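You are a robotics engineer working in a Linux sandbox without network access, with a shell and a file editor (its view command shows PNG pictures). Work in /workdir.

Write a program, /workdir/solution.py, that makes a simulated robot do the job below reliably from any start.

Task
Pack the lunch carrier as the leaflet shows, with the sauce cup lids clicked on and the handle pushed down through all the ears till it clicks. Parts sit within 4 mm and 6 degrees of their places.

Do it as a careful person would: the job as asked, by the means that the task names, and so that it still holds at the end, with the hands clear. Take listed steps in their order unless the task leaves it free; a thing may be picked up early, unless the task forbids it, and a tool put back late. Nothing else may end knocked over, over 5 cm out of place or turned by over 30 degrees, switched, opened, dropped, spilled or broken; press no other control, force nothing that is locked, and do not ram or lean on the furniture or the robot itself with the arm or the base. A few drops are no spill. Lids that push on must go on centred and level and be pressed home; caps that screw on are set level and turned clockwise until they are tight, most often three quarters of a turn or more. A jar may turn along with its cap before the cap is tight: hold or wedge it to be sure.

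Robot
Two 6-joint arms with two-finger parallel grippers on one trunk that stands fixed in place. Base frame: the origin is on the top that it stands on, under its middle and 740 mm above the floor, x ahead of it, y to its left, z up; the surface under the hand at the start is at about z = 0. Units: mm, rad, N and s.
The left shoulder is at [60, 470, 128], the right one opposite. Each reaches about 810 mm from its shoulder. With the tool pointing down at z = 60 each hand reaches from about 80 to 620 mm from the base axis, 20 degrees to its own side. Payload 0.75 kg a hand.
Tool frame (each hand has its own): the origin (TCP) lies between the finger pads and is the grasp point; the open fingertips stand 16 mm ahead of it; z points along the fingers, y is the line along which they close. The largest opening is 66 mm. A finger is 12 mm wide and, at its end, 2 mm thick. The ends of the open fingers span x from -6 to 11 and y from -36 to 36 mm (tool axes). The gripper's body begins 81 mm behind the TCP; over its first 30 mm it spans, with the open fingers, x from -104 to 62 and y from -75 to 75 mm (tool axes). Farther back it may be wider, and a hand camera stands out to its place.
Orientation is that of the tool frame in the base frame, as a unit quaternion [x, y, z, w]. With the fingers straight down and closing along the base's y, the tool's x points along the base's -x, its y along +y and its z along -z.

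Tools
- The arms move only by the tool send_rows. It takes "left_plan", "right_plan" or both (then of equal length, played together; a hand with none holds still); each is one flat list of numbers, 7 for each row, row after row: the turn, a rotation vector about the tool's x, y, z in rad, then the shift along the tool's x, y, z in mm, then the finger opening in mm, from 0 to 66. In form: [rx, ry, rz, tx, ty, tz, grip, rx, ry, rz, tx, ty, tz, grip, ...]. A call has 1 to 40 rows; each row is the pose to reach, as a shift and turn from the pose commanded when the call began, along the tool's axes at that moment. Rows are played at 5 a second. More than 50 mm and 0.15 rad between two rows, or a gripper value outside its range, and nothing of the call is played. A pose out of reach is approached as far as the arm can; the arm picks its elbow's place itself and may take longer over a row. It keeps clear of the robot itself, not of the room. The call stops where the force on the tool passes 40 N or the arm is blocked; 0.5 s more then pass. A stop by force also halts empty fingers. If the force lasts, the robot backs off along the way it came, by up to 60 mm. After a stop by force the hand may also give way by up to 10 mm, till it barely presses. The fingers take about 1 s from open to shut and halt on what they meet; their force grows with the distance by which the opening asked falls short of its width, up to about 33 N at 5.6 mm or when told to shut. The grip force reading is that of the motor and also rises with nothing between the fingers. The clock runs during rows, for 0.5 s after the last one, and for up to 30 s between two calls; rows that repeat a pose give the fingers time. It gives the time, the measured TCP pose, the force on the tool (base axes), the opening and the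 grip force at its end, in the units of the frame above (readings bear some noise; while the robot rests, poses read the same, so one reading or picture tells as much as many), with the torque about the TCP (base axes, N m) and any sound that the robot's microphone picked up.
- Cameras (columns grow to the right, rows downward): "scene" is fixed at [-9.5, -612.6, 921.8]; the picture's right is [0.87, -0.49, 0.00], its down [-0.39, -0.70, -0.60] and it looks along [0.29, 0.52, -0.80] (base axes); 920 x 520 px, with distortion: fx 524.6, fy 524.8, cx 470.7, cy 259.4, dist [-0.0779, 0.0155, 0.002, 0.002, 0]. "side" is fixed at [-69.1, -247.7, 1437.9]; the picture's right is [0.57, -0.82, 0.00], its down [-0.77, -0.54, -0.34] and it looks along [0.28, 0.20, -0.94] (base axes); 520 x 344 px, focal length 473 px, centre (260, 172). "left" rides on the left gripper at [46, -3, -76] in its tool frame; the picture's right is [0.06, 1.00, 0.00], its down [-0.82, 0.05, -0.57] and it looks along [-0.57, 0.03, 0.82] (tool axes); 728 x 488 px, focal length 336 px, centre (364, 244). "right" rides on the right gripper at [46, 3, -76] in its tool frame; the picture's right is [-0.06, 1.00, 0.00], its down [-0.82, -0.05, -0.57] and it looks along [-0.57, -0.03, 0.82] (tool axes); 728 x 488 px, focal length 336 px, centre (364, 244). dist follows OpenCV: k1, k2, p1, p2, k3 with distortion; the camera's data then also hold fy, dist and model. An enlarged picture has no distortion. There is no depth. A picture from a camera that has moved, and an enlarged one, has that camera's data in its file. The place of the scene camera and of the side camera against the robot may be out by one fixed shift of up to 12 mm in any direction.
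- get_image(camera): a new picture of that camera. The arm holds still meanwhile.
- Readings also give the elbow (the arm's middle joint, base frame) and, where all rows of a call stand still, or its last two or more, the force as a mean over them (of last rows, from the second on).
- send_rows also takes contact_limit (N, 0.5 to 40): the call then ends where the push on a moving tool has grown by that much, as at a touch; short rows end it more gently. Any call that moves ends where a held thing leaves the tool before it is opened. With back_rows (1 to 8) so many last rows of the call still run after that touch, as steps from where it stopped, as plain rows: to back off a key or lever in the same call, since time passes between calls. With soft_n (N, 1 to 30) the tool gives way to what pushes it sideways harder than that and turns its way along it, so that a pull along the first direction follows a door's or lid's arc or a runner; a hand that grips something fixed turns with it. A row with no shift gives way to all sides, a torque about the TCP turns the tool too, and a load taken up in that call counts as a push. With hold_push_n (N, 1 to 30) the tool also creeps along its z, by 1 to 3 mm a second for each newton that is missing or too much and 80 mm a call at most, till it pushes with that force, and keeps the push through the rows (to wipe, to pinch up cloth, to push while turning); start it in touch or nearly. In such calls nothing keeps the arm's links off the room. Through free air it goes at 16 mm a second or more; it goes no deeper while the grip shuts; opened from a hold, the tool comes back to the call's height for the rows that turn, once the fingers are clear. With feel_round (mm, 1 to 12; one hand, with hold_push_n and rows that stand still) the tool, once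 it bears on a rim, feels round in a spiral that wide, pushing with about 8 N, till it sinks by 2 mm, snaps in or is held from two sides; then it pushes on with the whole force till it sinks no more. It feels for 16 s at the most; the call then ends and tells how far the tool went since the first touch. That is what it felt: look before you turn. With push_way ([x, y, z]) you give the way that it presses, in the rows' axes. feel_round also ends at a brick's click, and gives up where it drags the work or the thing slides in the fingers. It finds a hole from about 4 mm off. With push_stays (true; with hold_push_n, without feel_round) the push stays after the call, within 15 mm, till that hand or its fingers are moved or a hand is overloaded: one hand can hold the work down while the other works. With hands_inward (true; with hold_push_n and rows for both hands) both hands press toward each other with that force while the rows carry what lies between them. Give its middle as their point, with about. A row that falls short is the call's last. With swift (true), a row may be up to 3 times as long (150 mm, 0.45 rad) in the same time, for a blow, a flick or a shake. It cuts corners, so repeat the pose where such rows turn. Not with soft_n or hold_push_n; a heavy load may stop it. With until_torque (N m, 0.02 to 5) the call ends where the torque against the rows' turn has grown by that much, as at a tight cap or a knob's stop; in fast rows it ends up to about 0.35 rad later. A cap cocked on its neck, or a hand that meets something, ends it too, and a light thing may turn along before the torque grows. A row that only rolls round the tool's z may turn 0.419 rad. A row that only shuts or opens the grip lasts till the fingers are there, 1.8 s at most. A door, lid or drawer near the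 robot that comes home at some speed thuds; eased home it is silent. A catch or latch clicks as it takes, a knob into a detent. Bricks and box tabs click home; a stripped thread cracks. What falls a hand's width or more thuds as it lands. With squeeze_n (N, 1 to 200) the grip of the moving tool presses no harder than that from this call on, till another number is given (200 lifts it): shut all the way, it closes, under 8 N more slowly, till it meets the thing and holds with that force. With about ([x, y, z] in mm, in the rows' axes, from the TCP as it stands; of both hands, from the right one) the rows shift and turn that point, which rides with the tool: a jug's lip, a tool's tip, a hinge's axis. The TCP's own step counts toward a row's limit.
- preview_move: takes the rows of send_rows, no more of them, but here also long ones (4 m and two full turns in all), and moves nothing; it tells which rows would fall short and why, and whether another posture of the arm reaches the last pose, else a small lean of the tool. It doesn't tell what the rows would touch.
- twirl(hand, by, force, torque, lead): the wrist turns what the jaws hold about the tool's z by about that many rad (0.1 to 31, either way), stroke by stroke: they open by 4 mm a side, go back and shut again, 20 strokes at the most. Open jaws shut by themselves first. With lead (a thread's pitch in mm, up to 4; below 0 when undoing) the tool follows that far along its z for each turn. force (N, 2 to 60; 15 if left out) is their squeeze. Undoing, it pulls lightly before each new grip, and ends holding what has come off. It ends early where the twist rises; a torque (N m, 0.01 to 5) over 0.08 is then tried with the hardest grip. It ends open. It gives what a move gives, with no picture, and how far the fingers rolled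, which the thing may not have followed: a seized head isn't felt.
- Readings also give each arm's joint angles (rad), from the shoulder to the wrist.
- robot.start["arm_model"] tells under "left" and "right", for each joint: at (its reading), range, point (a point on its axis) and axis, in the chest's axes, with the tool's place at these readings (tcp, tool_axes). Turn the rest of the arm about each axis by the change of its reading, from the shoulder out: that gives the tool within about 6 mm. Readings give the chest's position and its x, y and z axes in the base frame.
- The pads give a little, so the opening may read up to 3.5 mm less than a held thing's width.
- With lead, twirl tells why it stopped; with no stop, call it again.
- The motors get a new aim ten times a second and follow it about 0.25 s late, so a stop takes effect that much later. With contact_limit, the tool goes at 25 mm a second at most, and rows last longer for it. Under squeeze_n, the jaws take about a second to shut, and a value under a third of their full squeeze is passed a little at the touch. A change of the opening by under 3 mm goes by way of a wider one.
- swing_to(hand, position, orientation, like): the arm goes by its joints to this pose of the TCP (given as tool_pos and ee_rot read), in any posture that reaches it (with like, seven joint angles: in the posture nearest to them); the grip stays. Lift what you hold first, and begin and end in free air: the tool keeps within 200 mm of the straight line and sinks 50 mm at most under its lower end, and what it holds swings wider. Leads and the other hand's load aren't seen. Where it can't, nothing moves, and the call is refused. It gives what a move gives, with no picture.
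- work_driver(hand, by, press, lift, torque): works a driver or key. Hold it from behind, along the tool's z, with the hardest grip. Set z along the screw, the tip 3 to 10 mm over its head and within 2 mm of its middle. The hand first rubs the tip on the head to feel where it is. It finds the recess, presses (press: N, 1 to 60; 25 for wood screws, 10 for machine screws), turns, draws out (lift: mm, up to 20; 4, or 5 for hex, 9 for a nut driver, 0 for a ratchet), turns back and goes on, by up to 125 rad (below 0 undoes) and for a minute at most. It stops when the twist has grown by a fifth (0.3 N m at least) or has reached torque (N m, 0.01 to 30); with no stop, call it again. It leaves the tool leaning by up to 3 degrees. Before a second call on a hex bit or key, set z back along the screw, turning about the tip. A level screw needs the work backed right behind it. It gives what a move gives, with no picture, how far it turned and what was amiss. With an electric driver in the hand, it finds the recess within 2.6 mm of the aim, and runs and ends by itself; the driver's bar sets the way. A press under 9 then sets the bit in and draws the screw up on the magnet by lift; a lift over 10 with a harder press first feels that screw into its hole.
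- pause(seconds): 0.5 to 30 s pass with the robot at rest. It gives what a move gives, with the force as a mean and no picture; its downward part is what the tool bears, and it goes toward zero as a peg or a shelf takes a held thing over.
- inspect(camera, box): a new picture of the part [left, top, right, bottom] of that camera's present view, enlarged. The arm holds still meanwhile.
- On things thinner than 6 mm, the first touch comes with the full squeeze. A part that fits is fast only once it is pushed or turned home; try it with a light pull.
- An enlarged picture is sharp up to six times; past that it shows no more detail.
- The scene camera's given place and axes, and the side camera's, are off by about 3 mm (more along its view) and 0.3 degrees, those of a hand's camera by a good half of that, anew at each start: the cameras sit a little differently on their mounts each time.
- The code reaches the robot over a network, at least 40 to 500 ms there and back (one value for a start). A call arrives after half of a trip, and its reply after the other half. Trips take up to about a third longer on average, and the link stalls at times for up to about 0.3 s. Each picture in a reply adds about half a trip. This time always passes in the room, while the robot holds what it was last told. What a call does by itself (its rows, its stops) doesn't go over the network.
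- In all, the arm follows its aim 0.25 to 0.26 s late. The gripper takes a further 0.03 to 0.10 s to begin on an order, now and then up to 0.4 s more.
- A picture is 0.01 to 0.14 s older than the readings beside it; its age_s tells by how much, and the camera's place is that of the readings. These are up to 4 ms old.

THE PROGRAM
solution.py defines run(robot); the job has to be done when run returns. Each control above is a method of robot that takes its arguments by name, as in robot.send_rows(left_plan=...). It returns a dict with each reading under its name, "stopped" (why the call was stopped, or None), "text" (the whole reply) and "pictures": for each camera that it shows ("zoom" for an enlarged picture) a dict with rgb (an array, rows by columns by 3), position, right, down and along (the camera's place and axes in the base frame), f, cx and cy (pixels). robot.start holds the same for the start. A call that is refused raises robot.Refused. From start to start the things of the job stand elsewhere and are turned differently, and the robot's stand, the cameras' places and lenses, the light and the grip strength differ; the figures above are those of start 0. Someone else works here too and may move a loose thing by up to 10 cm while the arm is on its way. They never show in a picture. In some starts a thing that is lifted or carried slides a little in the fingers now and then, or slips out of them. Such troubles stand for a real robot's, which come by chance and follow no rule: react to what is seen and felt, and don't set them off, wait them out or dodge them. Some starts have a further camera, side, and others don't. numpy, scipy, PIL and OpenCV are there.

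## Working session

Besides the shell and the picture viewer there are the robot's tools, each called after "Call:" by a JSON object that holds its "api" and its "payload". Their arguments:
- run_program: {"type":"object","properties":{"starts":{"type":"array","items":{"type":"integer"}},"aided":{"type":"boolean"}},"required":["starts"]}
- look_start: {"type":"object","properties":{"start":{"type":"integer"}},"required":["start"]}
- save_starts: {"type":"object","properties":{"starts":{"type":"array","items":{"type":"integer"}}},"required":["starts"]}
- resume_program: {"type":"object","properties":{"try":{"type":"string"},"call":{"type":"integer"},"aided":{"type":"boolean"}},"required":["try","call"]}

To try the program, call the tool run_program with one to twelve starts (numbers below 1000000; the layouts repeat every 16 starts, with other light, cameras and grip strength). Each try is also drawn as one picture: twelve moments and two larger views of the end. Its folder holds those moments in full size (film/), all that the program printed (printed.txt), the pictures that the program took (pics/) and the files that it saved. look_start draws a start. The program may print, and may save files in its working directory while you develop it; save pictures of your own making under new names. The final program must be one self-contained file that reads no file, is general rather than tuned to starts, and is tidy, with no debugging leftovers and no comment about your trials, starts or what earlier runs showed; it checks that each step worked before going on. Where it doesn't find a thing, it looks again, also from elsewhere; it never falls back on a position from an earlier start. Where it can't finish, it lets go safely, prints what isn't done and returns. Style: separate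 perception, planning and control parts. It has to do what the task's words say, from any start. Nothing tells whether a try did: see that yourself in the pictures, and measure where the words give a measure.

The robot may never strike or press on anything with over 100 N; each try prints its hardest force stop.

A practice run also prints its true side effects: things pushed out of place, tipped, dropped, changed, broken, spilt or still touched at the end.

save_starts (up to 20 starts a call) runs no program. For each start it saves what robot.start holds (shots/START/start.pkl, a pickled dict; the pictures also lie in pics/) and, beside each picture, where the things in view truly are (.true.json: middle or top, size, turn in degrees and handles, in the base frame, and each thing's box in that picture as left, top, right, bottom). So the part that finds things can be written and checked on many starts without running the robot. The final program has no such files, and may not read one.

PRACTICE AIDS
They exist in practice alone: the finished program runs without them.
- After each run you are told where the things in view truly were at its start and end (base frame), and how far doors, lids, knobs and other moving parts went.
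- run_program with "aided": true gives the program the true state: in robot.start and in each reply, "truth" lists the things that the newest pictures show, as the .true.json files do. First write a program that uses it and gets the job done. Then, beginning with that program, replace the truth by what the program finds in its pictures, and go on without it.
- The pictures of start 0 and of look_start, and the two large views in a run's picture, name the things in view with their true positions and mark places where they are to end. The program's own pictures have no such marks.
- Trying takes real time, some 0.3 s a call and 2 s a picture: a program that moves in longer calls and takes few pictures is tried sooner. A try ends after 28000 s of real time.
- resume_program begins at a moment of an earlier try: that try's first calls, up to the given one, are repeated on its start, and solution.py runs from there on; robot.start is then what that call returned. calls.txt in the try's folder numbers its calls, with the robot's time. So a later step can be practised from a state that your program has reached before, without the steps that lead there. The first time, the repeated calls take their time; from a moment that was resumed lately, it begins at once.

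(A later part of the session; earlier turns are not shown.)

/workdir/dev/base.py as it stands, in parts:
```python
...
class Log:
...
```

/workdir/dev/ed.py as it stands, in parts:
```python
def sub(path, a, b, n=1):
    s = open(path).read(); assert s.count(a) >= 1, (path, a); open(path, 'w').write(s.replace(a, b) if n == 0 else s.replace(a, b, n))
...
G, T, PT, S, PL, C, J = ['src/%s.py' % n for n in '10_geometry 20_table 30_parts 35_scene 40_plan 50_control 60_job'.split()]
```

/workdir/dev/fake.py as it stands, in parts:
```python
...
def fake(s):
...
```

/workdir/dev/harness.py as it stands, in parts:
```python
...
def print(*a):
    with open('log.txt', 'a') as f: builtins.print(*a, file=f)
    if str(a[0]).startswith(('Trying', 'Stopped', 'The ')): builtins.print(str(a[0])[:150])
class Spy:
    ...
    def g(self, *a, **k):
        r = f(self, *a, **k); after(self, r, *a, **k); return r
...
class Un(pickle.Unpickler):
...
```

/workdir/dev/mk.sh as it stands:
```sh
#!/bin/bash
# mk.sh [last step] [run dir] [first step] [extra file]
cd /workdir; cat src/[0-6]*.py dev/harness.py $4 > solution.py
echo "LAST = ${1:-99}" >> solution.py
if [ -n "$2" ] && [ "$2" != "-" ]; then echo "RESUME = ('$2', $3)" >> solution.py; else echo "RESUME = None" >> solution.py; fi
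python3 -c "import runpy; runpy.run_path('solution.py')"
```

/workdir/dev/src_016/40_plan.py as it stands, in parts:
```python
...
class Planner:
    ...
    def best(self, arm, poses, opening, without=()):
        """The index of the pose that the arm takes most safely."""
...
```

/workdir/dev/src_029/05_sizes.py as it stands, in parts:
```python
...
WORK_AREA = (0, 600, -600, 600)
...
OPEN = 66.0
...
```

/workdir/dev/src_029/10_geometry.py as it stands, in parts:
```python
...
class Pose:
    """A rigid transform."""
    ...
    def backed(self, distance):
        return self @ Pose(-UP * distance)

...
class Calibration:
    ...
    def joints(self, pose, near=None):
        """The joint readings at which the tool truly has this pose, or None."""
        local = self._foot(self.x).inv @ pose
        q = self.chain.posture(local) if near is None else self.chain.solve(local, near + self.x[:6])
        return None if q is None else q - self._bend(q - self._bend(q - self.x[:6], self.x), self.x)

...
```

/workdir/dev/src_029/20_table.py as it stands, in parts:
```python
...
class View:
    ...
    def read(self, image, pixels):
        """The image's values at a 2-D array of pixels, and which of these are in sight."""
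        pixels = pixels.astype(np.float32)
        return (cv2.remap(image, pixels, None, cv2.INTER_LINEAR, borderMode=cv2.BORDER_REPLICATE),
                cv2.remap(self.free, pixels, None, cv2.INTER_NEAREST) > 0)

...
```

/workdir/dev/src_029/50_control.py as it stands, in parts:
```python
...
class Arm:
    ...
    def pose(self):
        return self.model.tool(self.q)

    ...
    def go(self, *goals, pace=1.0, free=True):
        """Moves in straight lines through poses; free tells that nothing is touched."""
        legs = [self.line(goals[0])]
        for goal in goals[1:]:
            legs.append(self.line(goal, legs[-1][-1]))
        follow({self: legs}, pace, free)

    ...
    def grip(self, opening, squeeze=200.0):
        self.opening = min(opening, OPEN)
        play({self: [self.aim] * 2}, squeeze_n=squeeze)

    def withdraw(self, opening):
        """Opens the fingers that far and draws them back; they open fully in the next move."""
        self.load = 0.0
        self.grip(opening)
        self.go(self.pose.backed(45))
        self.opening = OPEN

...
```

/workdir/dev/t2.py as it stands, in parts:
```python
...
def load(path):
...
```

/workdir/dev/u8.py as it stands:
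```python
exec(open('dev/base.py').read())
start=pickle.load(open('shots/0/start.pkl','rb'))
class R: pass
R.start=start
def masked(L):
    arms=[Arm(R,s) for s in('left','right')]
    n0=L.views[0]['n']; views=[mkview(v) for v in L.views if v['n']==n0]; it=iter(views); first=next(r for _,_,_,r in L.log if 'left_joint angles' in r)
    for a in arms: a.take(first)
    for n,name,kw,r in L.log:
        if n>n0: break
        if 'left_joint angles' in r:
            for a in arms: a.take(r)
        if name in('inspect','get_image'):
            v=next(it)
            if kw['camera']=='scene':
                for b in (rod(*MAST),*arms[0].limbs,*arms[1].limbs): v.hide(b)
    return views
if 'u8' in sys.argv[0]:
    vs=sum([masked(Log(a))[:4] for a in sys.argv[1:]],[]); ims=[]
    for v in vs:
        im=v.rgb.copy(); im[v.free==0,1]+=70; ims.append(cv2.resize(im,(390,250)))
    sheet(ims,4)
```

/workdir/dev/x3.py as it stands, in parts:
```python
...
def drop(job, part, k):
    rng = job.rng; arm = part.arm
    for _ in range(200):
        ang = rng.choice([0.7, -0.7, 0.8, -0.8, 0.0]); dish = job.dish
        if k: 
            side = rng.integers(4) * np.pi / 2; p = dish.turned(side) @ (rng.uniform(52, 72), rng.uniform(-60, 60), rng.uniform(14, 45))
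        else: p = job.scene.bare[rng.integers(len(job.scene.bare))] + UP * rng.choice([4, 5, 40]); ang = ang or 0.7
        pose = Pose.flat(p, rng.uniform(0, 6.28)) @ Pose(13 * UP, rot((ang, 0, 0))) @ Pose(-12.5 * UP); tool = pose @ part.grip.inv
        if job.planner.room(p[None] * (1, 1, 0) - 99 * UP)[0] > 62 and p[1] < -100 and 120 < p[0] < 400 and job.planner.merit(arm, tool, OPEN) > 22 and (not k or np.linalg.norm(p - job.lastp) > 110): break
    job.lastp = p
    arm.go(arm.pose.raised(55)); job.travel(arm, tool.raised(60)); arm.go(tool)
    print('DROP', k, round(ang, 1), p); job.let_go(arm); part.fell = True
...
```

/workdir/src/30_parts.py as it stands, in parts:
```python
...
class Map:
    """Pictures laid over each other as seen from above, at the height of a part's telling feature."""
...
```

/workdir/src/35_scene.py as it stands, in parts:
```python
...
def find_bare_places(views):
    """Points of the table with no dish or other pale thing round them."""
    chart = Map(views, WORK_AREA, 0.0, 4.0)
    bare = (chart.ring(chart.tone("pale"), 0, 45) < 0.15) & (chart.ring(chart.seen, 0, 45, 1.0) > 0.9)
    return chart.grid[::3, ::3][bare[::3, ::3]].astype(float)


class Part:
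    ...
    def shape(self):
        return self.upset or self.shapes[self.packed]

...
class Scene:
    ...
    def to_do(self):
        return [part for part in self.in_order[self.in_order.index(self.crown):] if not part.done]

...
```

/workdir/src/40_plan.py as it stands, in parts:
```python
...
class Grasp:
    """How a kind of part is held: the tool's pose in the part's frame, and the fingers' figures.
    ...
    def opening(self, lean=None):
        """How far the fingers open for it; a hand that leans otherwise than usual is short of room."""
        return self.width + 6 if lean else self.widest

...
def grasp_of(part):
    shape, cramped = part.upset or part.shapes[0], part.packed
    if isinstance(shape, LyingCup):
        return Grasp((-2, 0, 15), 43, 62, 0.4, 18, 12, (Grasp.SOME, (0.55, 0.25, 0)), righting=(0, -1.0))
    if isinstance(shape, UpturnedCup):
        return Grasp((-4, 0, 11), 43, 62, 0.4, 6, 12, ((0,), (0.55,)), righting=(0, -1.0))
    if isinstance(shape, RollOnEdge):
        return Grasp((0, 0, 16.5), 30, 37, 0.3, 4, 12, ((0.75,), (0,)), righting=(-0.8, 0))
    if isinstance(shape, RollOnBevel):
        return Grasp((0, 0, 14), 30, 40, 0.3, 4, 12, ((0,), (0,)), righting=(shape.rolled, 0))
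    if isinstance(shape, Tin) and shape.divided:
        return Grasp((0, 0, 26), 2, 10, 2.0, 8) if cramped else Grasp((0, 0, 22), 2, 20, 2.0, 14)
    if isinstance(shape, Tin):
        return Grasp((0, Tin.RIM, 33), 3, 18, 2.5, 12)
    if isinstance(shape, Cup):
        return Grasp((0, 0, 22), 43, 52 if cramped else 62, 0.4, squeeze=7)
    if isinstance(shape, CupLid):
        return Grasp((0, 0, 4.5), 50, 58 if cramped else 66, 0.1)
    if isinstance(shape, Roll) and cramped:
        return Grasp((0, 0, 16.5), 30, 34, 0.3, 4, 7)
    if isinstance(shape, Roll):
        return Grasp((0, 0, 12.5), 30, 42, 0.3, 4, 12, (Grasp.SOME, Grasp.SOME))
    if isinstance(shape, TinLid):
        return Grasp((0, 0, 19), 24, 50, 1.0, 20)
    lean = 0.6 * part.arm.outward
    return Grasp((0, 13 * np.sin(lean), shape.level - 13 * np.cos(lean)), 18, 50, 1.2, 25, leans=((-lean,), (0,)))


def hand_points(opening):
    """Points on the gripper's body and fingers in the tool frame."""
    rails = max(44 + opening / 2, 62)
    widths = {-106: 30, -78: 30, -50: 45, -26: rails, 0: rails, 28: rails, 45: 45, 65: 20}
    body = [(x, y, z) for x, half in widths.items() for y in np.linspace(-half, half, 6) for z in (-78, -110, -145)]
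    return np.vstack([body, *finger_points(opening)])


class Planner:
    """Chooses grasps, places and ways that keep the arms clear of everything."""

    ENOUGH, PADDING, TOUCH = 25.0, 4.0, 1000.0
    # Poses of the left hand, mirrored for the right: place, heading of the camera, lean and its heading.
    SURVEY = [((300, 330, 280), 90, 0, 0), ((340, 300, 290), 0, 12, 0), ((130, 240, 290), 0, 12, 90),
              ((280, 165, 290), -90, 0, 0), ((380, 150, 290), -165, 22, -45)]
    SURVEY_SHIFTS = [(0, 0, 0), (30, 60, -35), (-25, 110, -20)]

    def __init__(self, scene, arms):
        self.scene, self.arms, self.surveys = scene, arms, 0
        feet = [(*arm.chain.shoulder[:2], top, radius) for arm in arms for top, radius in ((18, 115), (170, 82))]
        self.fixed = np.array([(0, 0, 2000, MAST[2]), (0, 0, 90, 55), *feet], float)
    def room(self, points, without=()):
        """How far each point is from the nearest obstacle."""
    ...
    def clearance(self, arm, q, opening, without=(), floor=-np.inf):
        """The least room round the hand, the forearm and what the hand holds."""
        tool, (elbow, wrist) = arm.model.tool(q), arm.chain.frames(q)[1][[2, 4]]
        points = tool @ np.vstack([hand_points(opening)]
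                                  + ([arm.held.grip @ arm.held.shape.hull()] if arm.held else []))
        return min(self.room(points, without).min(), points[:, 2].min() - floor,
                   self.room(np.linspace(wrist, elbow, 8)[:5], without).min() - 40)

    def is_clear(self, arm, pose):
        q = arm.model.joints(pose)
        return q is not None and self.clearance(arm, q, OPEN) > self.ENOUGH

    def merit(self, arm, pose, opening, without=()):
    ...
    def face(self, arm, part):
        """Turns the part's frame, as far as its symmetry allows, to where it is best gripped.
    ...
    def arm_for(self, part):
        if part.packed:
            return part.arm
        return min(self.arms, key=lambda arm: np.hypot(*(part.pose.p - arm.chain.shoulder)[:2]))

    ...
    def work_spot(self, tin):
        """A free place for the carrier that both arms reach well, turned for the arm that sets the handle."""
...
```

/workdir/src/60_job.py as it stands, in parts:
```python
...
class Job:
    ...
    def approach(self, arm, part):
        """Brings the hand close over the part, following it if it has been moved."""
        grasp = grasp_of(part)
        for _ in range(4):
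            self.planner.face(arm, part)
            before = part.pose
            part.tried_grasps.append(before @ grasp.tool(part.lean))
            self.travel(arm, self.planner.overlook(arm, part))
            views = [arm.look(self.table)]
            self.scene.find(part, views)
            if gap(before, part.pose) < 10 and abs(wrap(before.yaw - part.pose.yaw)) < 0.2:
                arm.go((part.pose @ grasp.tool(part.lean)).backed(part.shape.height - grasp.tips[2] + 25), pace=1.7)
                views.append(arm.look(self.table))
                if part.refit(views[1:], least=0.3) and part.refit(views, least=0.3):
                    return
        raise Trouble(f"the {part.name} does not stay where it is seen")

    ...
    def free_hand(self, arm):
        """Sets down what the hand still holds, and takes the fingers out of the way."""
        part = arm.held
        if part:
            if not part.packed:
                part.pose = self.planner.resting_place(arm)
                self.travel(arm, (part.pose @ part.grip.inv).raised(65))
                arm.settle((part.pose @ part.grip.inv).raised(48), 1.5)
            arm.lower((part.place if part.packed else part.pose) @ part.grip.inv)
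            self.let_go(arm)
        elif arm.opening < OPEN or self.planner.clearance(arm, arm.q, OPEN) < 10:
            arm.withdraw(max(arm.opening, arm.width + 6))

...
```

```bash
cd /workdir && grep -h "out of reach" runs/030_start55/log.txt runs/030_start43/log.txt runs/029_start53/log.txt| grep "#" | cut -c1-330 | head -12; cat > dev/t31.py <<'E'
exec(open('dev/base.py').read())
for run in ('030_55', '030_43', '029_53'):
    L = Log(run); prev = None
    for n, name, kw, r in L.log:
        if 'out of reach' in r['text']:
            side = 'right' if 'right_plan' in kw else 'left'
            print(run, n, r[side+'_tool_pos'], np.round(r[side+'_joint angles'], 2), np.degrees(Pose((0,0,0), Rotation.from_quat(r[side+'_ee_rot']).as_matrix()).yaw).round(), np.round(kw[side+'_plan'][-7:], 1), prev[side+'_tool_pos'])
        if 'time' in r: prev = r
E
python3 dev/t31.py; cat src/10_geometry.py | sed -n '/^class Chain/,$p' | head -120
```

```text
   #316 right hand out of reach, approached as far as the arm can: row 6 (row 6: the arm would meet the robot's body; short by 5.0 mm and 0.0 rad)
   #330 right hand out of reach, approached as far as the arm can: row 6 (row 6: the arm would meet the robot's body; short by 15.0 mm and 0.0 rad)
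   #342 right hand out of reach, approached as far as the arm can: row 7 (row 7: the arm would meet the robot's body; short by 7.0 mm and 0.0 rad)
   #367 right hand out of reach, approached as far as the arm can: row 6 (row 6: the arm would meet the robot's body; short by 3.0 mm and 0.0 rad)
   #381 right hand out of reach, approached as far as the arm can: row 6 (row 6: the arm would meet the robot's body; short by 17.0 mm and 0.0 rad)
   #393 right hand out of reach, approached as far as the arm can: row 6 (row 6: the arm would meet the robot's body; short by 7.0 mm and 0.0 rad)
   #408 right hand out of reach, approached as far as the arm can: row 7 (row 7: the arm would meet the robot's body; short by 6.0 mm and 0.0 rad)
   #436 right hand out of reach, approached as far as the arm can: row 6 (row 6: the arm would meet the robot's body; short by 6.0 mm and 0.0 rad)
   #130 right hand out of reach, approached as far as the arm can: row 5 (row 5: joint 6 at its end (1 is at the shoulder); short by 5.0 mm and 0.017 rad)
   #173 right hand out of reach, approached as far as the arm can: row 5 (row 5: joint 6 at its end (1 is at the shoulder); short by 4.0 mm and 0.0 rad)
   #192 right hand out of reach, approached as far as the arm can: row 21 (row 21: joint 5 at its end (1 is at the shoulder); short by 4.0 mm and 0.0 rad)
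   #242 left hand out of reach, approached as far as the arm can: row 3 (row 3: the arm would meet the robot's body; short by 6.0 mm and 0.0 rad)
030_55 316 [202.8, -423.0, 92.4] [ 0.18 -0.43  0.    2.48  0.1   1.32 -1.18] -104.0 [ -0.   -0.   -0.  -19.8  -1.1  91.   66. ] [210.5, -438.2, 150.3]
030_55 330 [191.0, -398.6, 98.7] [ 0.71 -0.48  0.    2.5  -0.16  1.33 -0.56] -104.0 [ -0.    0.    0.  -19.7   0.9  86.7  66. ] [189.4, -399.5, 146.8]
030_55 342 [202.2, -418.0, 79.1] [ 0.21 -0.4   0.    2.51  0.12  1.26  1.96] 76.0 [  0.    0.   -0.  -14.3   3.9  87.2  66. ] [215.7, -410.8, 143.7]
030_55 367 [194.6, -407.6, 31.0] [ 0.48 -0.17  0.    2.54 -0.04  1.12 -0.87] -100.0 [-0.   0.   0.   1.8 -1.5 18.3 36. ] [197.2, -404.8, 42.7]
030_55 381 [190.8, -400.6, 99.1] [ 0.7  -0.48  0.    2.5  -0.16  1.33 -0.56] -104.0 [ -0.    0.    0.  -20.2   0.7  88.7  66. ] [188.4, -400.9, 147.8]
030_55 393 [203.4, -423.6, 91.9] [ 0.18 -0.43  0.    2.49  0.1   1.31 -1.19] -104.0 [ -0.   -0.   -0.  -20.8  -3.2  92.5  66. ] [210.0, -439.3, 148.9]
030_55 408 [203.0, -418.3, 78.8] [ 0.21 -0.4   0.    2.52  0.11  1.25  1.98] 77.0 [  0.    0.   -0.  -15.    4.9  87.4  66. ] [216.3, -410.4, 144.5]
030_55 436 [197.3, -411.2, 32.6] [ 0.46 -0.19  0.    2.55 -0.04  1.11  2.26] 80.0 [ 0.  -0.   0.   0.2 -0.  18.1 36. ] [199.0, -410.0, 42.7]
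030_43 130 [292.4, -172.4, 65.3] [ 0.71 -0.03  0.    2.39  1.2   0.41 -3.06] -22.0 [-0.   0.   0.   1.9  6.4  6.9  0. ] [292.4, -172.4, 70.6]
030_43 173 [295.3, -180.5, 52.6] [ 0.7  -0.    0.    2.4   1.19  0.38 -3.07] -22.0 [-0.   0.   0.   3.4  7.1  6.   0. ] [294.1, -178.0, 59.8]
030_43 192 [349.0, -114.5, 131.4] [ 0.9   0.85  0.    0.66 -0.03  2.19 -1.84] -25.0 [  -1.    -0.    -0.    -0.4 -117.5   69.7   66. ] [290.6, -236.1, 132.2]
029_53 242 [96.9, 329.9, 53.2] [ 1.32 -0.52  0.    2.67 -0.01  1.03  0.55] 135.0 [ 0.   0.  -0.  -0.8 -0.5 20.3 66. ] [96.9, 329.7, 53.4]
class Chain:
    """The nominal kinematics of one arm."""

    JOINTS = [0, 1, 3, 4, 5, 6]

    def __init__(self, model, chest):
        self.at = np.array(model["at"])[self.JOINTS]
        self.limits = np.array(model["range"])[self.JOINTS]
        self.points = np.array(model["point"])[self.JOINTS] + chest
        self.axes = unit(np.array(model["axis"])[self.JOINTS])
        self.home = Pose(np.add(model["tcp"], chest), rot(rotvec(np.transpose(model["tool_axes"]))))
        self.shoulder = self.points[1]

    def frames(self, q):
        """The tool's pose, and a point and the direction of each joint's axis."""
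        link, points, axes = Pose(), [], []
        for point, axis, turn in zip(self.points, self.axes, rot(self.axes * (q - self.at)[:, None])):
            points.append(link @ point)
            axes.append(link.R @ axis)
            link = link @ Pose(point - turn @ point, turn)
        return link @ self.home, np.array(points), np.array(axes)

    def tool(self, q):
        return self.frames(q)[0]

    def jacobian(self, q):
        tool, points, axes = self.frames(q)
        return tool, np.vstack([np.cross(axes, tool.p - points).T, axes.T])

    def weight_torques(self, q):
        """Rough torques of the arm's own weight in N m."""
        tool, points, axes = self.frames(q)
        centres = np.array([points[0], 0.3 * points[1] + 0.7 * points[2], (points[2] + points[3]) / 2,
                            (points[3] + points[4]) / 2, tool @ (0, 0, -160), tool @ (-10, 0, -100)])
        newtons = np.triu(np.tile([0.0, 7.8, 3.1, 4.0, 1.2, 5.9], (6, 1)))
        levers = newtons @ centres - newtons.sum(1)[:, None] * points
        return (axes * np.cross(UP, levers)).sum(1) / 1000

    def solve(self, pose, q):
        """Joint angles near q that reach the pose, or None."""
        q = np.array(q, float)
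        for _ in range(25):
            tool, J = self.jacobian(q)
            step = np.linalg.lstsq(J, tool.twist_to(pose), rcond=None)[0]
            size = np.abs(step).max()
            q += step * min(1.0, 0.5 / max(size, 1e-9))
            if size < 1e-4:
                return q
        return None

    def posture(self, pose):
        """Joint angles with the elbow up and the wrist unflipped that reach the pose, or None."""
        wrist = pose @ (self.home.inv @ self.points[4]) - self.shoulder
        if np.linalg.norm(wrist) > np.linalg.norm(np.diff(self.points[[1, 2, 4]], axis=0), axis=1).sum() - 8:
            return None
        at_home = self.points[4] - self.shoulder
        swing = np.arctan2(wrist[1], wrist[0]) - np.arctan2(at_home[1], at_home[0])
        q = np.array([self.at[0] + swing * self.axes[0, 2], 0.0, 1.7, 0.0, 1.3, 0.0])
        tool, _, axes = self.frames(q)
        q[5] = np.arctan2(axes[5] @ np.cross(tool.R[:, 0], pose.R[:, 0]), tool.R[:, 0] @ pose.R[:, 0])
        q = self.solve(pose, q)
        return None if q is None or self.margin(wrap(q)) < 0.05 else wrap(q)

    def margin(self, q):
        return min((q - self.limits[:, 0]).min(), (self.limits[:, 1] - q).min())


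class Calibration:
    """Where an arm's tool and camera truly are, learnt from registered pictures.

    Unknowns, six each: joint offsets, joint sag, the camera's mount and the arm's foot."""

    SPREAD = np.r_[0.015, 0.015, 0.015, 0.05, 0.05, 0.05, 1e-6, 0.001, 0.001, 0.01, 0.01, 0.01,
                   1.7, 1.7, 1.7, 0.005, 0.005, 0.005, 10, 10, 4, 0.008, 0.008, 0.008]
    NOISE = np.diag(np.r_[[0.2] * 3, [0.0008] * 3] ** 2)

    def __init__(self, chain, mount):
        self.chain = chain
        self.given_mount = mount
        self.x = np.zeros(24)
        self.covariance = np.diag(self.SPREAD ** 2)
        self.fixes = []

    def _foot(self, x):
        return Pose(self.chain.points[0]).moved(x[18:]) @ Pose(-self.chain.points[0])

    def _bend(self, q, x):
        return x[:6] + x[6:12] * self.chain.weight_torques(q)

    def mount(self, x=None):
        return self.given_mount.moved((self.x if x is None else x)[12:18])

    def tool(self, q, x=None):
        x = self.x if x is None else x
        return self._foot(x) @ self.chain.tool(q + self._bend(q, x))

    def joints(self, pose, near=None):
        """The joint readings at which the tool truly has this pose, or None."""
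        local = self._foot(self.x).inv @ pose
        q = self.chain.posture(local) if near is None else self.chain.solve(local, near + self.x[:6])
        return None if q is None else q - self._bend(q - self._bend(q - self.x[:6], self.x), self.x)

    def _camera_and_slope(self, q):
        camera = self.tool(q) @ self.mount()
        tried = [self.x + d for d in np.diag(self.SPREAD * 1e-3)]
        slope = np.stack([camera.twist_to(self.tool(q, x) @ self.mount(x)) for x in tried], 1)
        return camera, slope / (self.SPREAD * 1e-3)

    def expect_camera(self, q):
        """The camera's pose and its covariance."""
        camera, slope = self._camera_and_slope(q)
        return camera, slope @ self.covariance @ slope.T + 4 * self.NOISE

    def learn(self, q, camera, covariance):
        """Takes in that the camera was seen at this pose while the joints read q."""
        self.fixes.append({"q": q, "camera": camera, "info": np.linalg.inv(covariance + self.NOISE)})
        early = len(self.fixes) <= 8
        for _ in range(2 if early else 1):
            for fix in self.fixes if early else self.fixes[-1:]:
                expected, fix["slope"] = self._camera_and_slope(fix["q"])
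```

```bash
cd /workdir && cat dev/margins.py | cut -c1-260; cat > dev/t31.py <<'E'
exec(open('dev/base.py').read())
for run in ('030_55', '029_53'):
    L = Log(run); prev = None
    for n, name, kw, r in L.log:
        if 'out of reach' in r['text']:
            side = 'right' if 'right_plan' in kw else 'left'
            tool = Pose(r[side+'_tool_pos'], Rotation.from_quat(r[side+'_ee_rot']).as_matrix())
            P = hand_points(66); W = tool @ P; sh = np.array([60, -470 if side == 'right' else 470])
            d = np.hypot(*(W[:, :2] - sh).T); room = np.maximum(d - 82, W[:, 2] - 170); i = room.argmin(); j = d.argmin()
            print(run, n, 'room %.0f' % room[i], P[i], 'z %.0f' % W[i, 2], '| min d %.0f z %.0f' % (d[j], W[j, 2]), 'width', r[side + '_width'], 'shoulder in tool', tool.inv @ np.r_[sh, 128])
E
python3 dev/t31.py; grep -h "would meet" runs/0[12]*/log.txt | cut -c1-60 | wc -l
```

```text
exec(open('dev/u8.py').read())
import os
_c=candidates; LASTC=[]
def candidates(*a,**k):
    r=_c(*a,**k); LASTC[:]=r; return r
for d in sorted(sum([glob.glob('runs/%s*'%a) for a in sys.argv[1:]],[])):
    run=d[5:].replace('_start','_'); L=Log(run)
    if not L.views or L.views[0]['n']>40: continue
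    views=masked(L)
    sc=Scene(); out=[]
    for part in sc.parts:
        part.shape.least=0.15
        sh=sc.search(part,views)
        if not sh: out.append('MISS '+part.name); continue
        s=min(LASTC,key=lambda c:gap(c[1],part.pose))[0]
        n={Tin:3,Cup:2,CupLid:2,Roll:2}.get(type(part.shape),1)
        out.append('%s %d/%d'%(type(part.shape).__name__[:4],100*s,100*sh)+('(%d)'%(100*LASTC[n][0]) if len(LASTC)>n and LASTC[n][0]>.22 else ''))
    print(run,' '.join(out))
030_55 316 room 11 [ 30.   62.5 -48. ] z 154 | min d 89 z 187 width 65.5 shoulder in tool [ 79.82 132.25  -2.67]
030_55 330 room 14 [ 30.   62.5 -48. ] z 152 | min d 96 z 152 width 65.5 shoulder in tool [105.49 109.41  -4.4 ]
030_55 342 room 10 [-26. -77. -78.] z 174 | min d 92 z 174 width 65.5 shoulder in tool [ -83.79 -134.38  -15.41]
030_55 367 room 20 [ 30.   62.5 -48. ] z 99 | min d 102 z 99 width 35.7 shoulder in tool [105.55 136.53 -40.46]
030_55 381 room 13 [ 30.   62.5 -48. ] z 152 | min d 95 z 152 width 65.5 shoulder in tool [103.75 109.42  -4.74]
030_55 393 room 11 [ 30.   62.5 -48. ] z 154 | min d 89 z 186 width 65.5 shoulder in tool [ 78.97 133.3   -3.63]
030_55 408 room 10 [-26. -77. -78.] z 173 | min d 92 z 173 width 65.5 shoulder in tool [ -83.77 -135.02  -17.17]
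030_55 436 room 22 [-26. -77. -78.] z 130 | min d 104 z 130 width 35.7 shoulder in tool [-102.05 -138.52  -42.52]
029_53 242 room 2 [ 65.  20. -78.] z 134 | min d 84 z 134 width 65.6 shoulder in tool [127.53  75.37 -68.12]
5
```

```bash
cd /workdir && sed -n '/^class Map/,/^class [A-L,N-Z]/p' src/30_parts.py src/20_table.py | head -40; cat dev/u8.py | head -20 | cut -c1-200; ls dev/*.py | tr '\n' ' '; grep -l "\.face(" dev/*.py
```

```text
class Map:
    """Pictures laid over each other as seen from above, at the height of a part's telling feature."""

    def __init__(self, views, area, z, step):
        self.views, self.z, self.step = views, z, step
        self.grid = level_grid(np.add(area, (-70, 70, -70, 70)), z, step).astype(np.float32)
        self.weight = sum(weight for _, _, weight in self.layers())
        self.seen = (self.weight > 0.1).astype(np.float32)

    def layers(self):
        """Each picture with the pixels and weights of the map's cells, one at a time to save memory."""
        strips = np.array_split(self.grid, 16)
        for view in self.views:
            pixels = np.vstack([view.project(strip).astype(np.float32) for strip in strips])
            span = np.vstack([((strip - view.pose.p) ** 2).sum(-1) for strip in strips])
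            span = span / max(view.pose.p[2] - self.z, 1.0) / view.focal[0]
            yield view, pixels, view.read(view.free, pixels)[1] * ramp(span, 1.8 + self.step, 1.2).astype(np.float32)

    def tone(self, name, prepare=lambda image: image):
        total = sum(weight * prepare(view.read(tone(view, name), pixels)[0]) for view, pixels, weight in self.layers())
        return total / (self.weight + 0.03 * min(len(self.views), 12))

    def offsets(self, reach):
        steps = self.step * np.arange(-int(reach / self.step) - 1, int(reach / self.step) + 2)
        return np.meshgrid(steps, steps, indexing="ij")

    def mean(self, image, mask, least=0.55):
        """The image's mean under a sliding mask, lessened where little of the mask is in sight."""
        kernel = (mask / mask.sum()).astype(np.float32)
        total, seen = (cv2.filter2D(a, -1, kernel, borderType=cv2.BORDER_CONSTANT)
                       for a in (image * self.seen, self.seen))
        return total / np.maximum(seen, least)

    def ring(self, image, inner, outer, least=0.55):
        radius = np.hypot(*self.offsets(outer))
        return self.mean(image, (radius >= inner) & (radius <= outer), least)

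    def bar(self, image, length, width, border):
        """How well a bar of this size stands out at its best turn, and that turn."""
        x, y = self.offsets(np.hypot(length, width) / 2 + 3 * border)
exec(open('dev/base.py').read())
start=pickle.load(open('shots/0/start.pkl','rb'))
class R: pass
R.start=start
def masked(L):
    arms=[Arm(R,s) for s in('left','right')]
    n0=L.views[0]['n']; views=[mkview(v) for v in L.views if v['n']==n0]; it=iter(views); first=next(r for _,_,_,r in L.log if 'left_joint angles' in r)
    for a in arms: a.take(first)
    for n,name,kw,r in L.log:
        if n>n0: break
        if 'left_joint angles' in r:
            for a in arms: a.take(r)
        if name in('inspect','get_image'):
            v=next(it)
            if kw['camera']=='scene':
                for b in (rod(*MAST),*arms[0].limbs,*arms[1].limbs): v.hide(b)
    return views
if 'u8' in sys.argv[0]:
    vs=sum([masked(Log(a))[:4] for a in sys.argv[1:]],[]); ims=[]
    for v in vs:
dev/a1.py dev/a10.py dev/a11.py dev/a12.py dev/a13.py dev/a14.py dev/a2.py dev/a3.py dev/a4.py dev/a5.py dev/a6.py dev/a7.py dev/a8.py dev/a9.py dev/at.py dev/base.py dev/chg.py dev/cl.py dev/cl2.py dev/cl3.py dev/e1.py dev/e2.py dev/e3.py dev/e4.py dev/e5.py dev/e6.py dev/ed.py dev/ev.py dev/fake.py dev/foot.py dev/fv.py dev/fv2.py dev/gb.py dev/h1.py dev/h2.py dev/harness.py dev/jl.py dev/judge.py dev/kin.py dev/lib0.py dev/margins.py dev/mem.py dev/mont.py dev/pr.py dev/r1.py dev/r2.py dev/r3.py dev/r4.py dev/r5.py dev/r6.py dev/reg.py dev/rel.py dev/replay.py dev/rolls.py dev/sl.py dev/slips.py dev/sol.py dev/t1.py dev/t2.py dev/t3.py dev/t31.py dev/t4.py dev/t5.py dev/t6.py dev/t7.py dev/t8.py dev/t9.py dev/tile.py dev/tr.py dev/u1.py dev/u2.py dev/u3.py dev/u4.py dev/u5.py dev/u6.py dev/u7.py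 dev/u8.py dev/u9.py dev/ups_mk.py dev/x.py dev/x1.py dev/x2.py dev/x2a.py dev/x2b.py dev/x3.py dev/cl.py
dev/cl2.py
dev/cl3.py
dev/h2.py
```

```bash
cd /workdir && cat dev/cl3.py | cut -c1-260; cat dev/ed.py; cat dev/fake.py | head -30 | cut -c1-200
```

```text
exec(open('dev/fake.py').read())
job=fake(16); pl=job.planner; p=job.scene.in_order[6]; p.pose=Pose.flat((394,-222,0),np.radians(-88)); arm=p.arm=pl.arm_for(p)
for q in job.scene.in_order[:6]+job.scene.in_order[7:8]: q.pose=None
g=grasp_of(p)
for f in (p.pose,p.pose.turned(np.pi)):
  for l in (-.6,-.45,-.25,0,.25,.45,.6):
    T=f@g.tool((l,0,0)); F=finger_points(g.opening((l,0,0))).reshape(-1,3); r=pl.room(T@F,[p])
    print(l, round(pl.room(T@pl.BODY,[p]).min()), round(r.min()), F[r.argmin()], pl.merit(arm,T,g.opening((l,0,0)),[p]))
pl.face(arm,p); print(p.lean)
def sub(path, a, b, n=1):
    s = open(path).read(); assert s.count(a) >= 1, (path, a); open(path, 'w').write(s.replace(a, b) if n == 0 else s.replace(a, b, n))
def between(path, a, b, new):
    s = open(path).read(); i = s.index(a); j = s.index(b, i + 1) if b else len(s); open(path, 'w').write(s[:i] + new + s[j:])
G, T, PT, S, PL, C, J = ['src/%s.py' % n for n in '10_geometry 20_table 30_parts 35_scene 40_plan 50_control 60_job'.split()]
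exec(open('dev/base.py').read())
import json
def truth(s):
    T={}
    for f in glob.glob('shots/%d/pics/*.true.json'%s):
        d=json.load(open(f)); d=d if isinstance(d,list) else d.get('things',d)
        for t in d: T[(t['name'],tuple(t['centre']))]=t
    return list(T.values())
class R: pass
def fake(s):
    r=R(); r.start=pickle.load(open('shots/%d/start.pkl'%s,'rb')); r.Refused=KeyError
    job=Job(r); T=truth(s); sc=job.scene
    for p in sc.parts:
        t=[t for t in T if t['name']==p.name]
        if not t: continue
        t=t[0]; T.remove(t); p.pose=Pose.flat(t['centre'][:2]+[p.shape.foot],np.radians(t['yaw']))
    sc.holder=sc.handle.pose.raised(-10)
    for t in T:
        if t['name']=='leaflet': sc.leaflet=Pose.flat((t['centre'][0]-70,t['centre'][1],0),np.radians(t['yaw']+90))
    return job
```

```bash
cd /workdir && rm -rf dev/src_030 && cp -r src dev/src_030 && cat > dev/t32.py <<'E'
exec(open('dev/fake.py').read())
for s in range(16):
    job = fake(s); sc, pl = job.scene, job.planner; out = []
    for part in sc.in_order:
        if part.pose is None: out.append('?'); continue
        if part is sc.tins[0]: part.seat = pl.work_spot(part)
        arm = part.arm = pl.arm_for(part); g = grasp_of(part)
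        try:
            pl.face(arm, part); tool = part.pose @ g.tool(part.lean); q = arm.model.joints(tool)
            out.append('%3.0f%s' % (pl.clearance(arm, q, g.opening(part.lean), [part]), '*' if part.lean else ''))
        except Trouble: out.append('FAIL')
        part.packed = True; part.pose = part.place if part.base is None or part.base.pose else None
    print(s, ' '.join(out))
E
python3 dev/t32.py > /tmp/a.txt
cat > /tmp/e.py <<'E'
exec(open('dev/ed.py').read())
sub(PL, '''    rails = max(44 + opening / 2, 62)
    widths = {-106: 30, -78: 30, -50: 45, -26: rails, 0: rails, 28: rails, 45: 45, 65: 20}
''', '''    widths = {-106: 30, -78: 30, -50: 45, -26: 77, 0: 77, 28: 77, 45: 45, 65: 20}
''')
sub(PL, '''        """The least room round the hand, the forearm and what the hand holds."""
''', '''        """The least room round the hand, the forearm and what the hand holds, also toward the arm's shoulder."""
''')
sub(PL, '''        return min(self.room(points, without).min(), points[:, 2].min() - floor,
''', '''        return min(self.room(points, without).min(), points[:, 2].min() - floor,
                   np.linalg.norm(arm.chain.tool(q) @ self.RAIL_ENDS - arm.chain.shoulder, axis=1).min() - 118,
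''')
sub(PL, '''    # Poses of the left hand''', '''    RAIL_ENDS = np.array([(x, y, -78.0) for x in (-27, 27) for y in (-77, 77)])
    # Poses of the left hand''')
sub(PL, '''((0.75,), (0,)), righting=(-0.8, 0))''', '''((0.75, *Grasp.SOME), Grasp.SOME), righting=(-0.8, 0))''')
sub(PL, '''Grasp((0, 0, 14), 30, 40, 0.3, 4, 12, ((0,), (0,)), righting''', '''Grasp((0, 0, 14), 30, 40, 0.3, 4, 12, (Grasp.SOME, Grasp.SOME), righting''')
sub(S, '''    chart = Map(views, WORK_AREA, 0.0, 4.0)
''', '''    chart = Map(views, np.add(WORK_AREA, (130, -130, 130, -130)), 0.0, 4.0)
''')
sub(S, '''"""Points of the table with no dish or other pale thing round them."""''', '''"""Points well within the work area with no dish or other pale thing round them."""''')
E
python3 /tmp/e.py; python3 dev/t32.py > /tmp/b.txt; paste /tmp/a.txt /tmp/b.txt
```

```text
0  64  64  77 108  38  44  49   9  90 103  72	0  64  64  75 108  38  44  49   0  90 103  72
1  78  43  45  45 106  64  46  16 101  47  91	1  73  43  45  45 106  64   6  16 101  47  91
2  56  62  53  36  34  26  21  44  82  81  72	2  49  62  53  36  34  26   0  38  82  81  72
3  64  36  42  40  50  64  35  12  29  48  72	3  57  36  42  40  50  64  20  12  29  48  72
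4  64  39  62  38  43  64  58  19  85  92 100	4  64  39  62  38  43  64  58  19  81  84  94
5  64  65  38  48   7  39  77   8  65  63  98	5  64  65  38  48   7  39  77   8  53  63  98
6  60  43  37  44  14  64  26   3  -1 104  72	6  52  43  37  44  12  64  -4   3  -1 104  72
7  78  34  42  38  41  64  46  56  77  83  89	7  77  34  42  38  41  64  17  56  77  76  85
8  63  39  43  62  37  43  73  42 122  35  76	8  63  39  43  62  37  43  50  42 122  35  71
9  64  44  71  41  47  48  47  49 100  71  76	9  64  44  71  41  47  48  47  49 100  66  71
10  45  58  57  48  52  35  46   8  77  72  91	10  33  58  57  48  52  35  46   8  77  64  91
11  64  54  81  19  73  62  51  57  54 104 116	11  64  54  81  19  73  62  20  57  41 104 111
12  65  35  46  87  71  64  61  46 115 120  72	12  64  35  46  87  71  64  59  23 102 112  72
13  64  63  35  69  64  58   8  30  77  59  98	13  64  63  35  69  64  58   8  30  77  59  98
14  64  35  42  65  45  64  20  58  64  73  92	14  64  35  42  65  45  64  20  30  64  65  86
15  64  72  40  55  24  64  68  49  78  33  71	15  64  72  40  55  24  64  68  49  77  33  66
```

```bash
cd /workdir && cat > /tmp/e.py <<'E'
exec(open('dev/ed.py').read())
sub(PL, '''    widths = {-106: 30, -78: 30, -50: 45, -26: 77, 0: 77, 28: 77, 45: 45, 65: 20}
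''', '''    rails = max(44 + opening / 2, 62)
    widths = {-106: 30, -78: 30, -50: 45, -26: rails, 0: rails, 28: rails, 45: 45, 65: 20}
''')
sub(PL, '''    def is_clear(self, arm, pose):
        q = arm.model.joints(pose)
        return q is not None and self.clearance(arm, q, OPEN) > self.ENOUGH
''', '''    def is_clear(self, arm, pose, without=(), room=ENOUGH):
        """Whether the arm reaches the pose and has room there with its fingers wide open."""
        q = arm.model.joints(pose)
        return q is not None and self.clearance(arm, q, OPEN, without) > room

    def way_back(self, arm):
        """How far the hand has to draw back before it may open wide."""
        return next((way for way in (45, 75, 105) if self.is_clear(arm, arm.pose.backed(way), room=10)), 45)
''')
sub(J, '''                arm.go((part.pose @ grasp.tool(part.lean)).backed(part.shape.height - grasp.tips[2] + 25), pace=1.7)
''', '''                close = (part.pose @ grasp.tool(part.lean)).backed(part.shape.height - grasp.tips[2] + 25)
                if not self.planner.is_clear(arm, close, [part], room=18):
                    arm.grip(max(grasp.opening(part.lean), 36))
                arm.go(close, pace=1.7)
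''')
sub(J, '''arm.withdraw(max(arm.opening, arm.width + 6))''', '''arm.withdraw(max(arm.opening, arm.width + 6), self.planner.way_back(arm))''')
sub(C, '''    def withdraw(self, opening):''', '''    def withdraw(self, opening, way=45):''')
sub(C, '''self.go(self.pose.backed(45))''', '''self.go(self.pose.backed(way))''')
sub('dev/x3.py', 'p[1] < -100 and', '-480 < p[1] < -100 and')
E
python3 /tmp/e.py; python3 dev/t32.py > /tmp/b.txt; diff /tmp/a.txt /tmp/b.txt; awk 'length>120' src/*.py; grep -n "def box_around" -A14 src/*.py | cut -c1-170
```

```text
2,4c2,4
< 1  78  43  45  45 106  64  46  16 101  47  91
< 2  56  62  53  36  34  26  21  44  82  81  72
< 3  64  36  42  40  50  64  35  12  29  48  72
---
> 1  78  43  45  45 106  64   6  16 101  47  91
> 2  56  62  53  36  34  26   0  44  82  81  72
> 3  64  36  42  40  50  64  20  12  29  48  72
7,9c7,9
< 6  60  43  37  44  14  64  26   3  -1 104  72
< 7  78  34  42  38  41  64  46  56  77  83  89
< 8  63  39  43  62  37  43  73  42 122  35  76
---
> 6  60  43  37  44  12  64  -4   3  -1 104  72
> 7  78  34  42  38  41  64  17  56  77  83  89
> 8  63  39  43  62  37  43  50  42 122  35  76
12,13c12,13
< 11  64  54  81  19  73  62  51  57  54 104 116
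< 12  65  35  46  87  71  64  61  46 115 120  72
---
> 11  64  54  81  19  73  62  20  57  54 104 116
> 12  65  35  46  87  71  64  61  23 115 120  72
15c15
< 14  64  35  42  65  45  64  20  58  64  73  92
---
> 14  64  35  42  65  45  64  20  30  64  73  92
src/20_table.py:62:    def box_around(self, points):
src/20_table.py-63-        """The part of the picture that shows these points, for an enlargement."""
src/20_table.py-64-        pixels = np.clip(self.project(points), 0, self.size)
src/20_table.py-65-        low, high = pixels.min(0), pixels.max(0)
src/20_table.py-66-        half = self.size / 2 * np.clip(((high - low) / self.size).max(), 1 / 6, 0.9)
src/20_table.py-67-        middle = np.clip((low + high) / 2, half, self.size - half)
src/20_table.py-68-        return [int(v) for v in np.r_[middle - half, middle + half]]
src/20_table.py-69-
src/20_table.py-70-
src/20_table.py-71-def meet_level(camera, directions, z=0.0):
src/20_table.py-72-    rays = directions @ camera.R.T
src/20_table.py-73-    return camera.p + rays * (z - camera.p[2]) / np.minimum(rays[..., 2:], -1e-3)
src/20_table.py-74-
src/20_table.py-75-
src/20_table.py-76-def level_grid(area, z, step):
```

```bash
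cd /workdir && cat > dev/t33.py <<'E'
exec(open('dev/base.py').read())
import os
rows = []
for d in sorted(glob.glob('runs/02[4-9]_*') + glob.glob('runs/030_*')):
    if not os.path.exists(d + '/log.pkl'): continue
    log = pickle.load(open(d + '/log.pkl', 'rb'))['log']; best = {}
    for n, name, kw, r in log:
        if name != 'send_rows': continue
        for side in ('left', 'right'):
            if side + '_plan' not in kw: continue
            tool = Pose(r[side+'_tool_pos'], Rotation.from_quat(r[side+'_ee_rot']).as_matrix())
            sh = tool.inv @ np.array([60, -470 if side == 'right' else 470, 128.])
            dd = np.linalg.norm(Planner.RAIL_ENDS - sh, axis=1).min(); bad = 'would meet' in r['text']
            if bad or dd < 128 and dd < best.get(side, (999,))[0]: best[n if bad else side] = (dd, d[5:], n, bad, sh.round(), r[side + '_width'], np.round(r[side + '_joint angles'], 2))
    rows += best.values()
for r in sorted(rows, key=lambda r: r[0]): print('%.0f' % r[0], *r[1:])
E
python3 dev/t33.py
```

```text
101 029_start53 243 False [127.  75. -68.] 65.6 [ 1.32 -0.52  0.    2.67 -0.01  1.03  0.55]
101 029_start53 242 True [128.  75. -68.] 65.6 [ 1.32 -0.52  0.    2.67 -0.01  1.03  0.55]
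101 030_start55 409 False [ -84. -135.  -17.] 65.5 [ 0.21 -0.4   0.    2.52  0.11  1.25  1.97]
101 030_start55 408 True [ -84. -135.  -17.] 65.5 [ 0.21 -0.4   0.    2.52  0.11  1.25  1.98]
102 030_start55 342 True [ -84. -134.  -15.] 65.5 [ 0.21 -0.4   0.    2.51  0.12  1.26  1.96]
103 030_start55 436 True [-102. -139.  -43.] 35.7 [ 0.46 -0.19  0.    2.55 -0.04  1.11  2.26]
103 024_start21 168 False [130.  74. -70.] 66.0 [ 1.32 -0.5   0.    2.67 -0.    1.02  0.52]
103 024_start21 167 True [130.  74. -70.] 66.0 [ 1.32 -0.5   0.    2.67 -0.    1.02  0.52]
105 030_start55 367 True [106. 137. -40.] 35.7 [ 0.48 -0.17  0.    2.54 -0.04  1.12 -0.87]
107 030_start55 393 True [ 79. 133.  -4.] 65.5 [ 0.18 -0.43  0.    2.49  0.1   1.31 -1.19]
107 030_start55 316 True [ 80. 132.  -3.] 65.5 [ 0.18 -0.43  0.    2.48  0.1   1.32 -1.18]
111 030_start55 381 True [104. 109.  -5.] 65.5 [ 0.7  -0.48  0.    2.5  -0.16  1.33 -0.56]
112 024_start38 297 False [134. 111. -84.] 42.0 [ 1.09 -0.42  0.    2.63 -0.05  0.92 -0.64]
112 030_start55 330 True [105. 109.  -4.] 65.5 [ 0.71 -0.48  0.    2.5  -0.16  1.33 -0.56]
114 030_start41 653 False [120. 140. -62.] 65.9 [ 1.51 -0.7   0.    2.56 -0.53  1.16 -0.24]
117 025_start700002 255 False [143. -91. -87.] 41.9 [ 1.07 -0.45  0.    2.66 -0.06  0.9   0.64]
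117 030_start34 44 False [143. -90. -86.] 42.0 [ 1.07 -0.45  0.    2.65 -0.06  0.91  0.63]
117 024_start34 254 False [143. -91. -85.] 41.8 [ 1.07 -0.45  0.    2.65 -0.06  0.91  0.64]
121 025_start500001 222 False [ 67. 192. -75.] 42.1 [ 0.95 -0.29  0.    2.53  0.    0.93 -1.24]
122 024_start33 265 False [ 67. 192. -75.] 41.9 [ 0.95 -0.28  0.    2.53 -0.    0.93 -1.23]
122 030_start52 561 False [  -0. -196.  -87.] 29.7 [-0.61 -0.3   0.    2.57  0.04  0.88  1.53]
```

```bash
cd /workdir && sed -i 's/axis=1).min() - 118,/axis=1).min() - 112,/' src/40_plan.py && ls runs/030_start55/state*.pkl runs/030_start47/state*.pkl runs/029_start53/state* | sed 's/.*start//;s/.pkl//;s/state//' | sort -t/ -k1,1n -k2,2n | tr '\n' ' '; cat > dev/t34.py <<'E'
import sys, runpy, glob
src = ''.join(open(f).read() for f in sorted(glob.glob('src/*.py'))) + open('dev/harness.py').read()
exec(src); print = builtins.print
class R: Refused = KeyError
SPY = R()
for run, n, k in (('029_start53', int(sys.argv[1]), None), ('030_start55', int(sys.argv[2]), 7)):
    job, _ = Un(open('runs/%s/state%d.pkl' % (run, n), 'rb')).load()
    part = job.scene.to_do()[0] if k is None else job.scene.in_order[k]; pl = job.planner; arm = part.arm = pl.arm_for(part); part.tried_grasps.clear()
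    pl.face(arm, part); g = grasp_of(part); tool = part.pose @ g.tool(part.lean); q = arm.model.joints(tool)
    print(part.name, part.pose.p, np.degrees(tool.yaw), part.lean, pl.clearance(arm, q, g.opening(part.lean), [part]), arm.chain.tool(q).inv @ arm.chain.shoulder, arm.model.x[18:21])
E
grep -n "STEP\|reach" runs/029_start53/log.txt | cut -c1-60 | sed -n 5,12p
```

```text
47/0 47/33 47/51 47/66 47/99 47/136 47/163 47/190 47/224 47/239 47/272 47/287 47/320 47/335 47/368 47/383 47/416 47/431 47/464 47/479 47/512 47/527 47/560 47/575 47/608 47/623 47/656 47/671 47/704 47/719 47/752 47/767 47/800 47/815 47/848 47/863 47/896 53/0 53/33 53/64 53/95 53/106 53/108 53/141 53/167 53/199 53/234 53/242 53/244 53/277 53/307 53/338 53/364 53/392 53/427 53/441 53/443 53/476 53/507 55/0 55/33 55/52 55/67 55/100 55/127 55/150 55/183 55/215 55/242 55/266 55/268 55/301 55/316 55/318 55/330 55/342 55/344 55/367 55/369 55/381 55/393 55/395 55/408 55/410 55/436 55/438 55/480 55/515 55/548 55/591 55/613 55/615 55/648 55/689 55/697 55/730 75:STEP recover after call 106 t=197 cpu 19
80:STEP survey after call 108 t=202 cpu 19
83:STEP 3 sauce cup after call 141 t=251 cpu 28
101:STEP 3 sauce cup after call 167 t=329 cpu 29
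132:STEP 4 sauce cup lid after call 199 t=393 cpu 30
165:STEP 5 sauce cup lid after call 234 t=463 cpu 31
171:   #242 left hand out of reach, approached as far as the
172:   TROUBLE ('a pose is out of reach',) ['take_hold', 'se
```

```bash
cd /workdir && mkdir -p /tmp/w && python3 dev/t34.py 234 301; rm -f log.txt
```

```text
sauce cup lid [ 88.1 326.7  -0. ] 104.99159842353237 None 1.2899810109806538 [152.6   1.3 -99.1] [-9.1  7.5  0.7]
spring roll [ 180.1 -415.    -0. ] -103.94286220576636 (0, 0.47) -2.1274515975569273 [127.2 110.1 -47.4] [-5.2 -0.7  0.2]
```

```bash
cd /workdir && cat > dev/t33.py <<'E'
exec(open('dev/base.py').read())
import os
for d in sorted(glob.glob('runs/02[0-9]_*')):
    s = int(d.split('start')[1])
    if s % 16 != 5 or not os.path.exists(d + '/log.pkl'): continue
    log = pickle.load(open(d + '/log.pkl', 'rb'))['log']
    for n, name, kw, r in log:
        if name != 'send_rows' or 'left_plan' not in kw: continue
        tool = Pose(r['left_tool_pos'], Rotation.from_quat(r['left_ee_rot']).as_matrix())
        sh = tool.inv @ np.array([60, 470, 128.])
        if np.hypot(*sh[:2]) < 165 and sh[2] < 0: print(d[5:], n, 'would meet' in r['text'], sh.round(), r['left_width'], np.round(r['left_joint angles'], 2))
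E
python3 dev/t33.py
```

```text
024_start21 160 False [118.  69.  -3.] 66.0 [ 1.34 -0.69  0.    2.52 -0.    1.35  0.54]
024_start21 163 False [130.  73. -66.] 66.0 [ 1.32 -0.52  0.    2.66 -0.    1.04  0.52]
024_start21 166 False [130.  73. -66.] 66.0 [ 1.32 -0.52  0.    2.66 -0.    1.04  0.52]
024_start21 167 True [130.  74. -70.] 66.0 [ 1.32 -0.5   0.    2.67 -0.    1.02  0.52]
024_start21 168 False [130.  74. -70.] 66.0 [ 1.32 -0.5   0.    2.67 -0.    1.02  0.52]
024_start21 169 False [127.  73. -28.] 66.0 [ 1.32 -0.61  0.    2.57 -0.    1.22  0.52]
024_start21 170 False [135.   1.  -6.] 66.0 [ 1.33 -0.69  0.    2.54 -0.    1.34  0.01]
024_start21 173 False [150.   1. -68.] 66.0 [ 1.34 -0.5   0.    2.67 -0.    1.03  0.01]
024_start21 176 False [150.   1. -68.] 66.0 [ 1.34 -0.5   0.    2.67 -0.    1.03  0.01]
024_start21 177 False [151.   0. -88.] 66.0 [ 1.33 -0.44  0.    2.71 -0.    0.92  0.  ]
024_start21 178 False [152.   0. -99.] 66.0 [ 1.33 -0.39  0.    2.72 -0.    0.86  0.  ]
024_start21 179 False [153.  -0. -99.] 49.9 [ 1.33 -0.39  0.    2.73 -0.    0.86  0.  ]
024_start21 180 False [149.  -2. -45.] 49.9 [ 1.33 -0.56  0.    2.61 -0.01  1.14 -0.  ]
024_start37 221 False [133.   1.  -5.] 65.7 [ 1.33 -0.7   0.    2.54 -0.    1.35  0.01]
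024_start37 224 False [149.  -0. -68.] 65.7 [ 1.32 -0.52  0.    2.67 -0.    1.03  0.  ]
024_start37 227 False [149.  -0. -69.] 65.7 [ 1.32 -0.52  0.    2.67 -0.    1.03  0.  ]
024_start37 228 False [151.  -0. -87.] 65.7 [ 1.32 -0.44  0.    2.7  -0.    0.93  0.  ]
024_start37 229 False [ 152.    1. -100.] 65.7 [ 1.33 -0.4   0.    2.73 -0.    0.86  0.01]
024_start37 230 False [ 152.    0. -100.] 49.6 [ 1.33 -0.39  0.    2.73 -0.    0.86  0.01]
024_start37 231 False [149.   0. -44.] 49.6 [ 1.33 -0.56  0.    2.61 -0.01  1.14  0.02]
029_start53 235 False [116.  71.  -6.] 65.6 [ 1.35 -0.68  0.    2.53 -0.01  1.34  0.56]
029_start53 238 False [128.  76. -67.] 65.6 [ 1.33 -0.52  0.    2.67 -0.01  1.03  0.55]
029_start53 241 False [128.  76. -68.] 65.6 [ 1.32 -0.52  0.    2.67 -0.01  1.03  0.55]
029_start53 242 True [128.  75. -68.] 65.6 [ 1.32 -0.52  0.    2.67 -0.01  1.03  0.55]
029_start53 243 False [127.  75. -68.] 65.6 [ 1.32 -0.52  0.    2.67 -0.01  1.03  0.55]
029_start53 244 False [125.  72. -25.] 65.6 [ 1.32 -0.62  0.    2.57 -0.01  1.24  0.54]
029_start53 245 False [135.   2.  -6.] 65.6 [ 1.33 -0.69  0.    2.54 -0.    1.34  0.02]
029_start53 248 False [150.  -0. -66.] 65.6 [ 1.32 -0.51  0.    2.66 -0.01  1.04  0.01]
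029_start53 251 False [150.  -1. -67.] 65.6 [ 1.32 -0.5   0.    2.66 -0.01  1.03  0.01]
029_start53 252 False [152.   0. -87.] 65.6 [ 1.33 -0.44  0.    2.7  -0.    0.93  0.  ]
029_start53 253 False [153.   1. -98.] 65.6 [ 1.32 -0.39  0.    2.72 -0.    0.86  0.01]
029_start53 254 False [ 152.    2. -100.] 49.6 [ 1.32 -0.39  0.    2.73 -0.    0.86  0.02]
029_start53 255 False [148.   2. -45.] 49.6 [ 1.31 -0.56  0.    2.62 -0.    1.14  0.01]
```

```bash
cd /workdir && dev/mk.sh 99 - 0 dev/x3.py && du -sh runs && df -h /workdir | tail -1
```

```text
17G	runs
/dev/vda        252G   19G   63G  23% /
```

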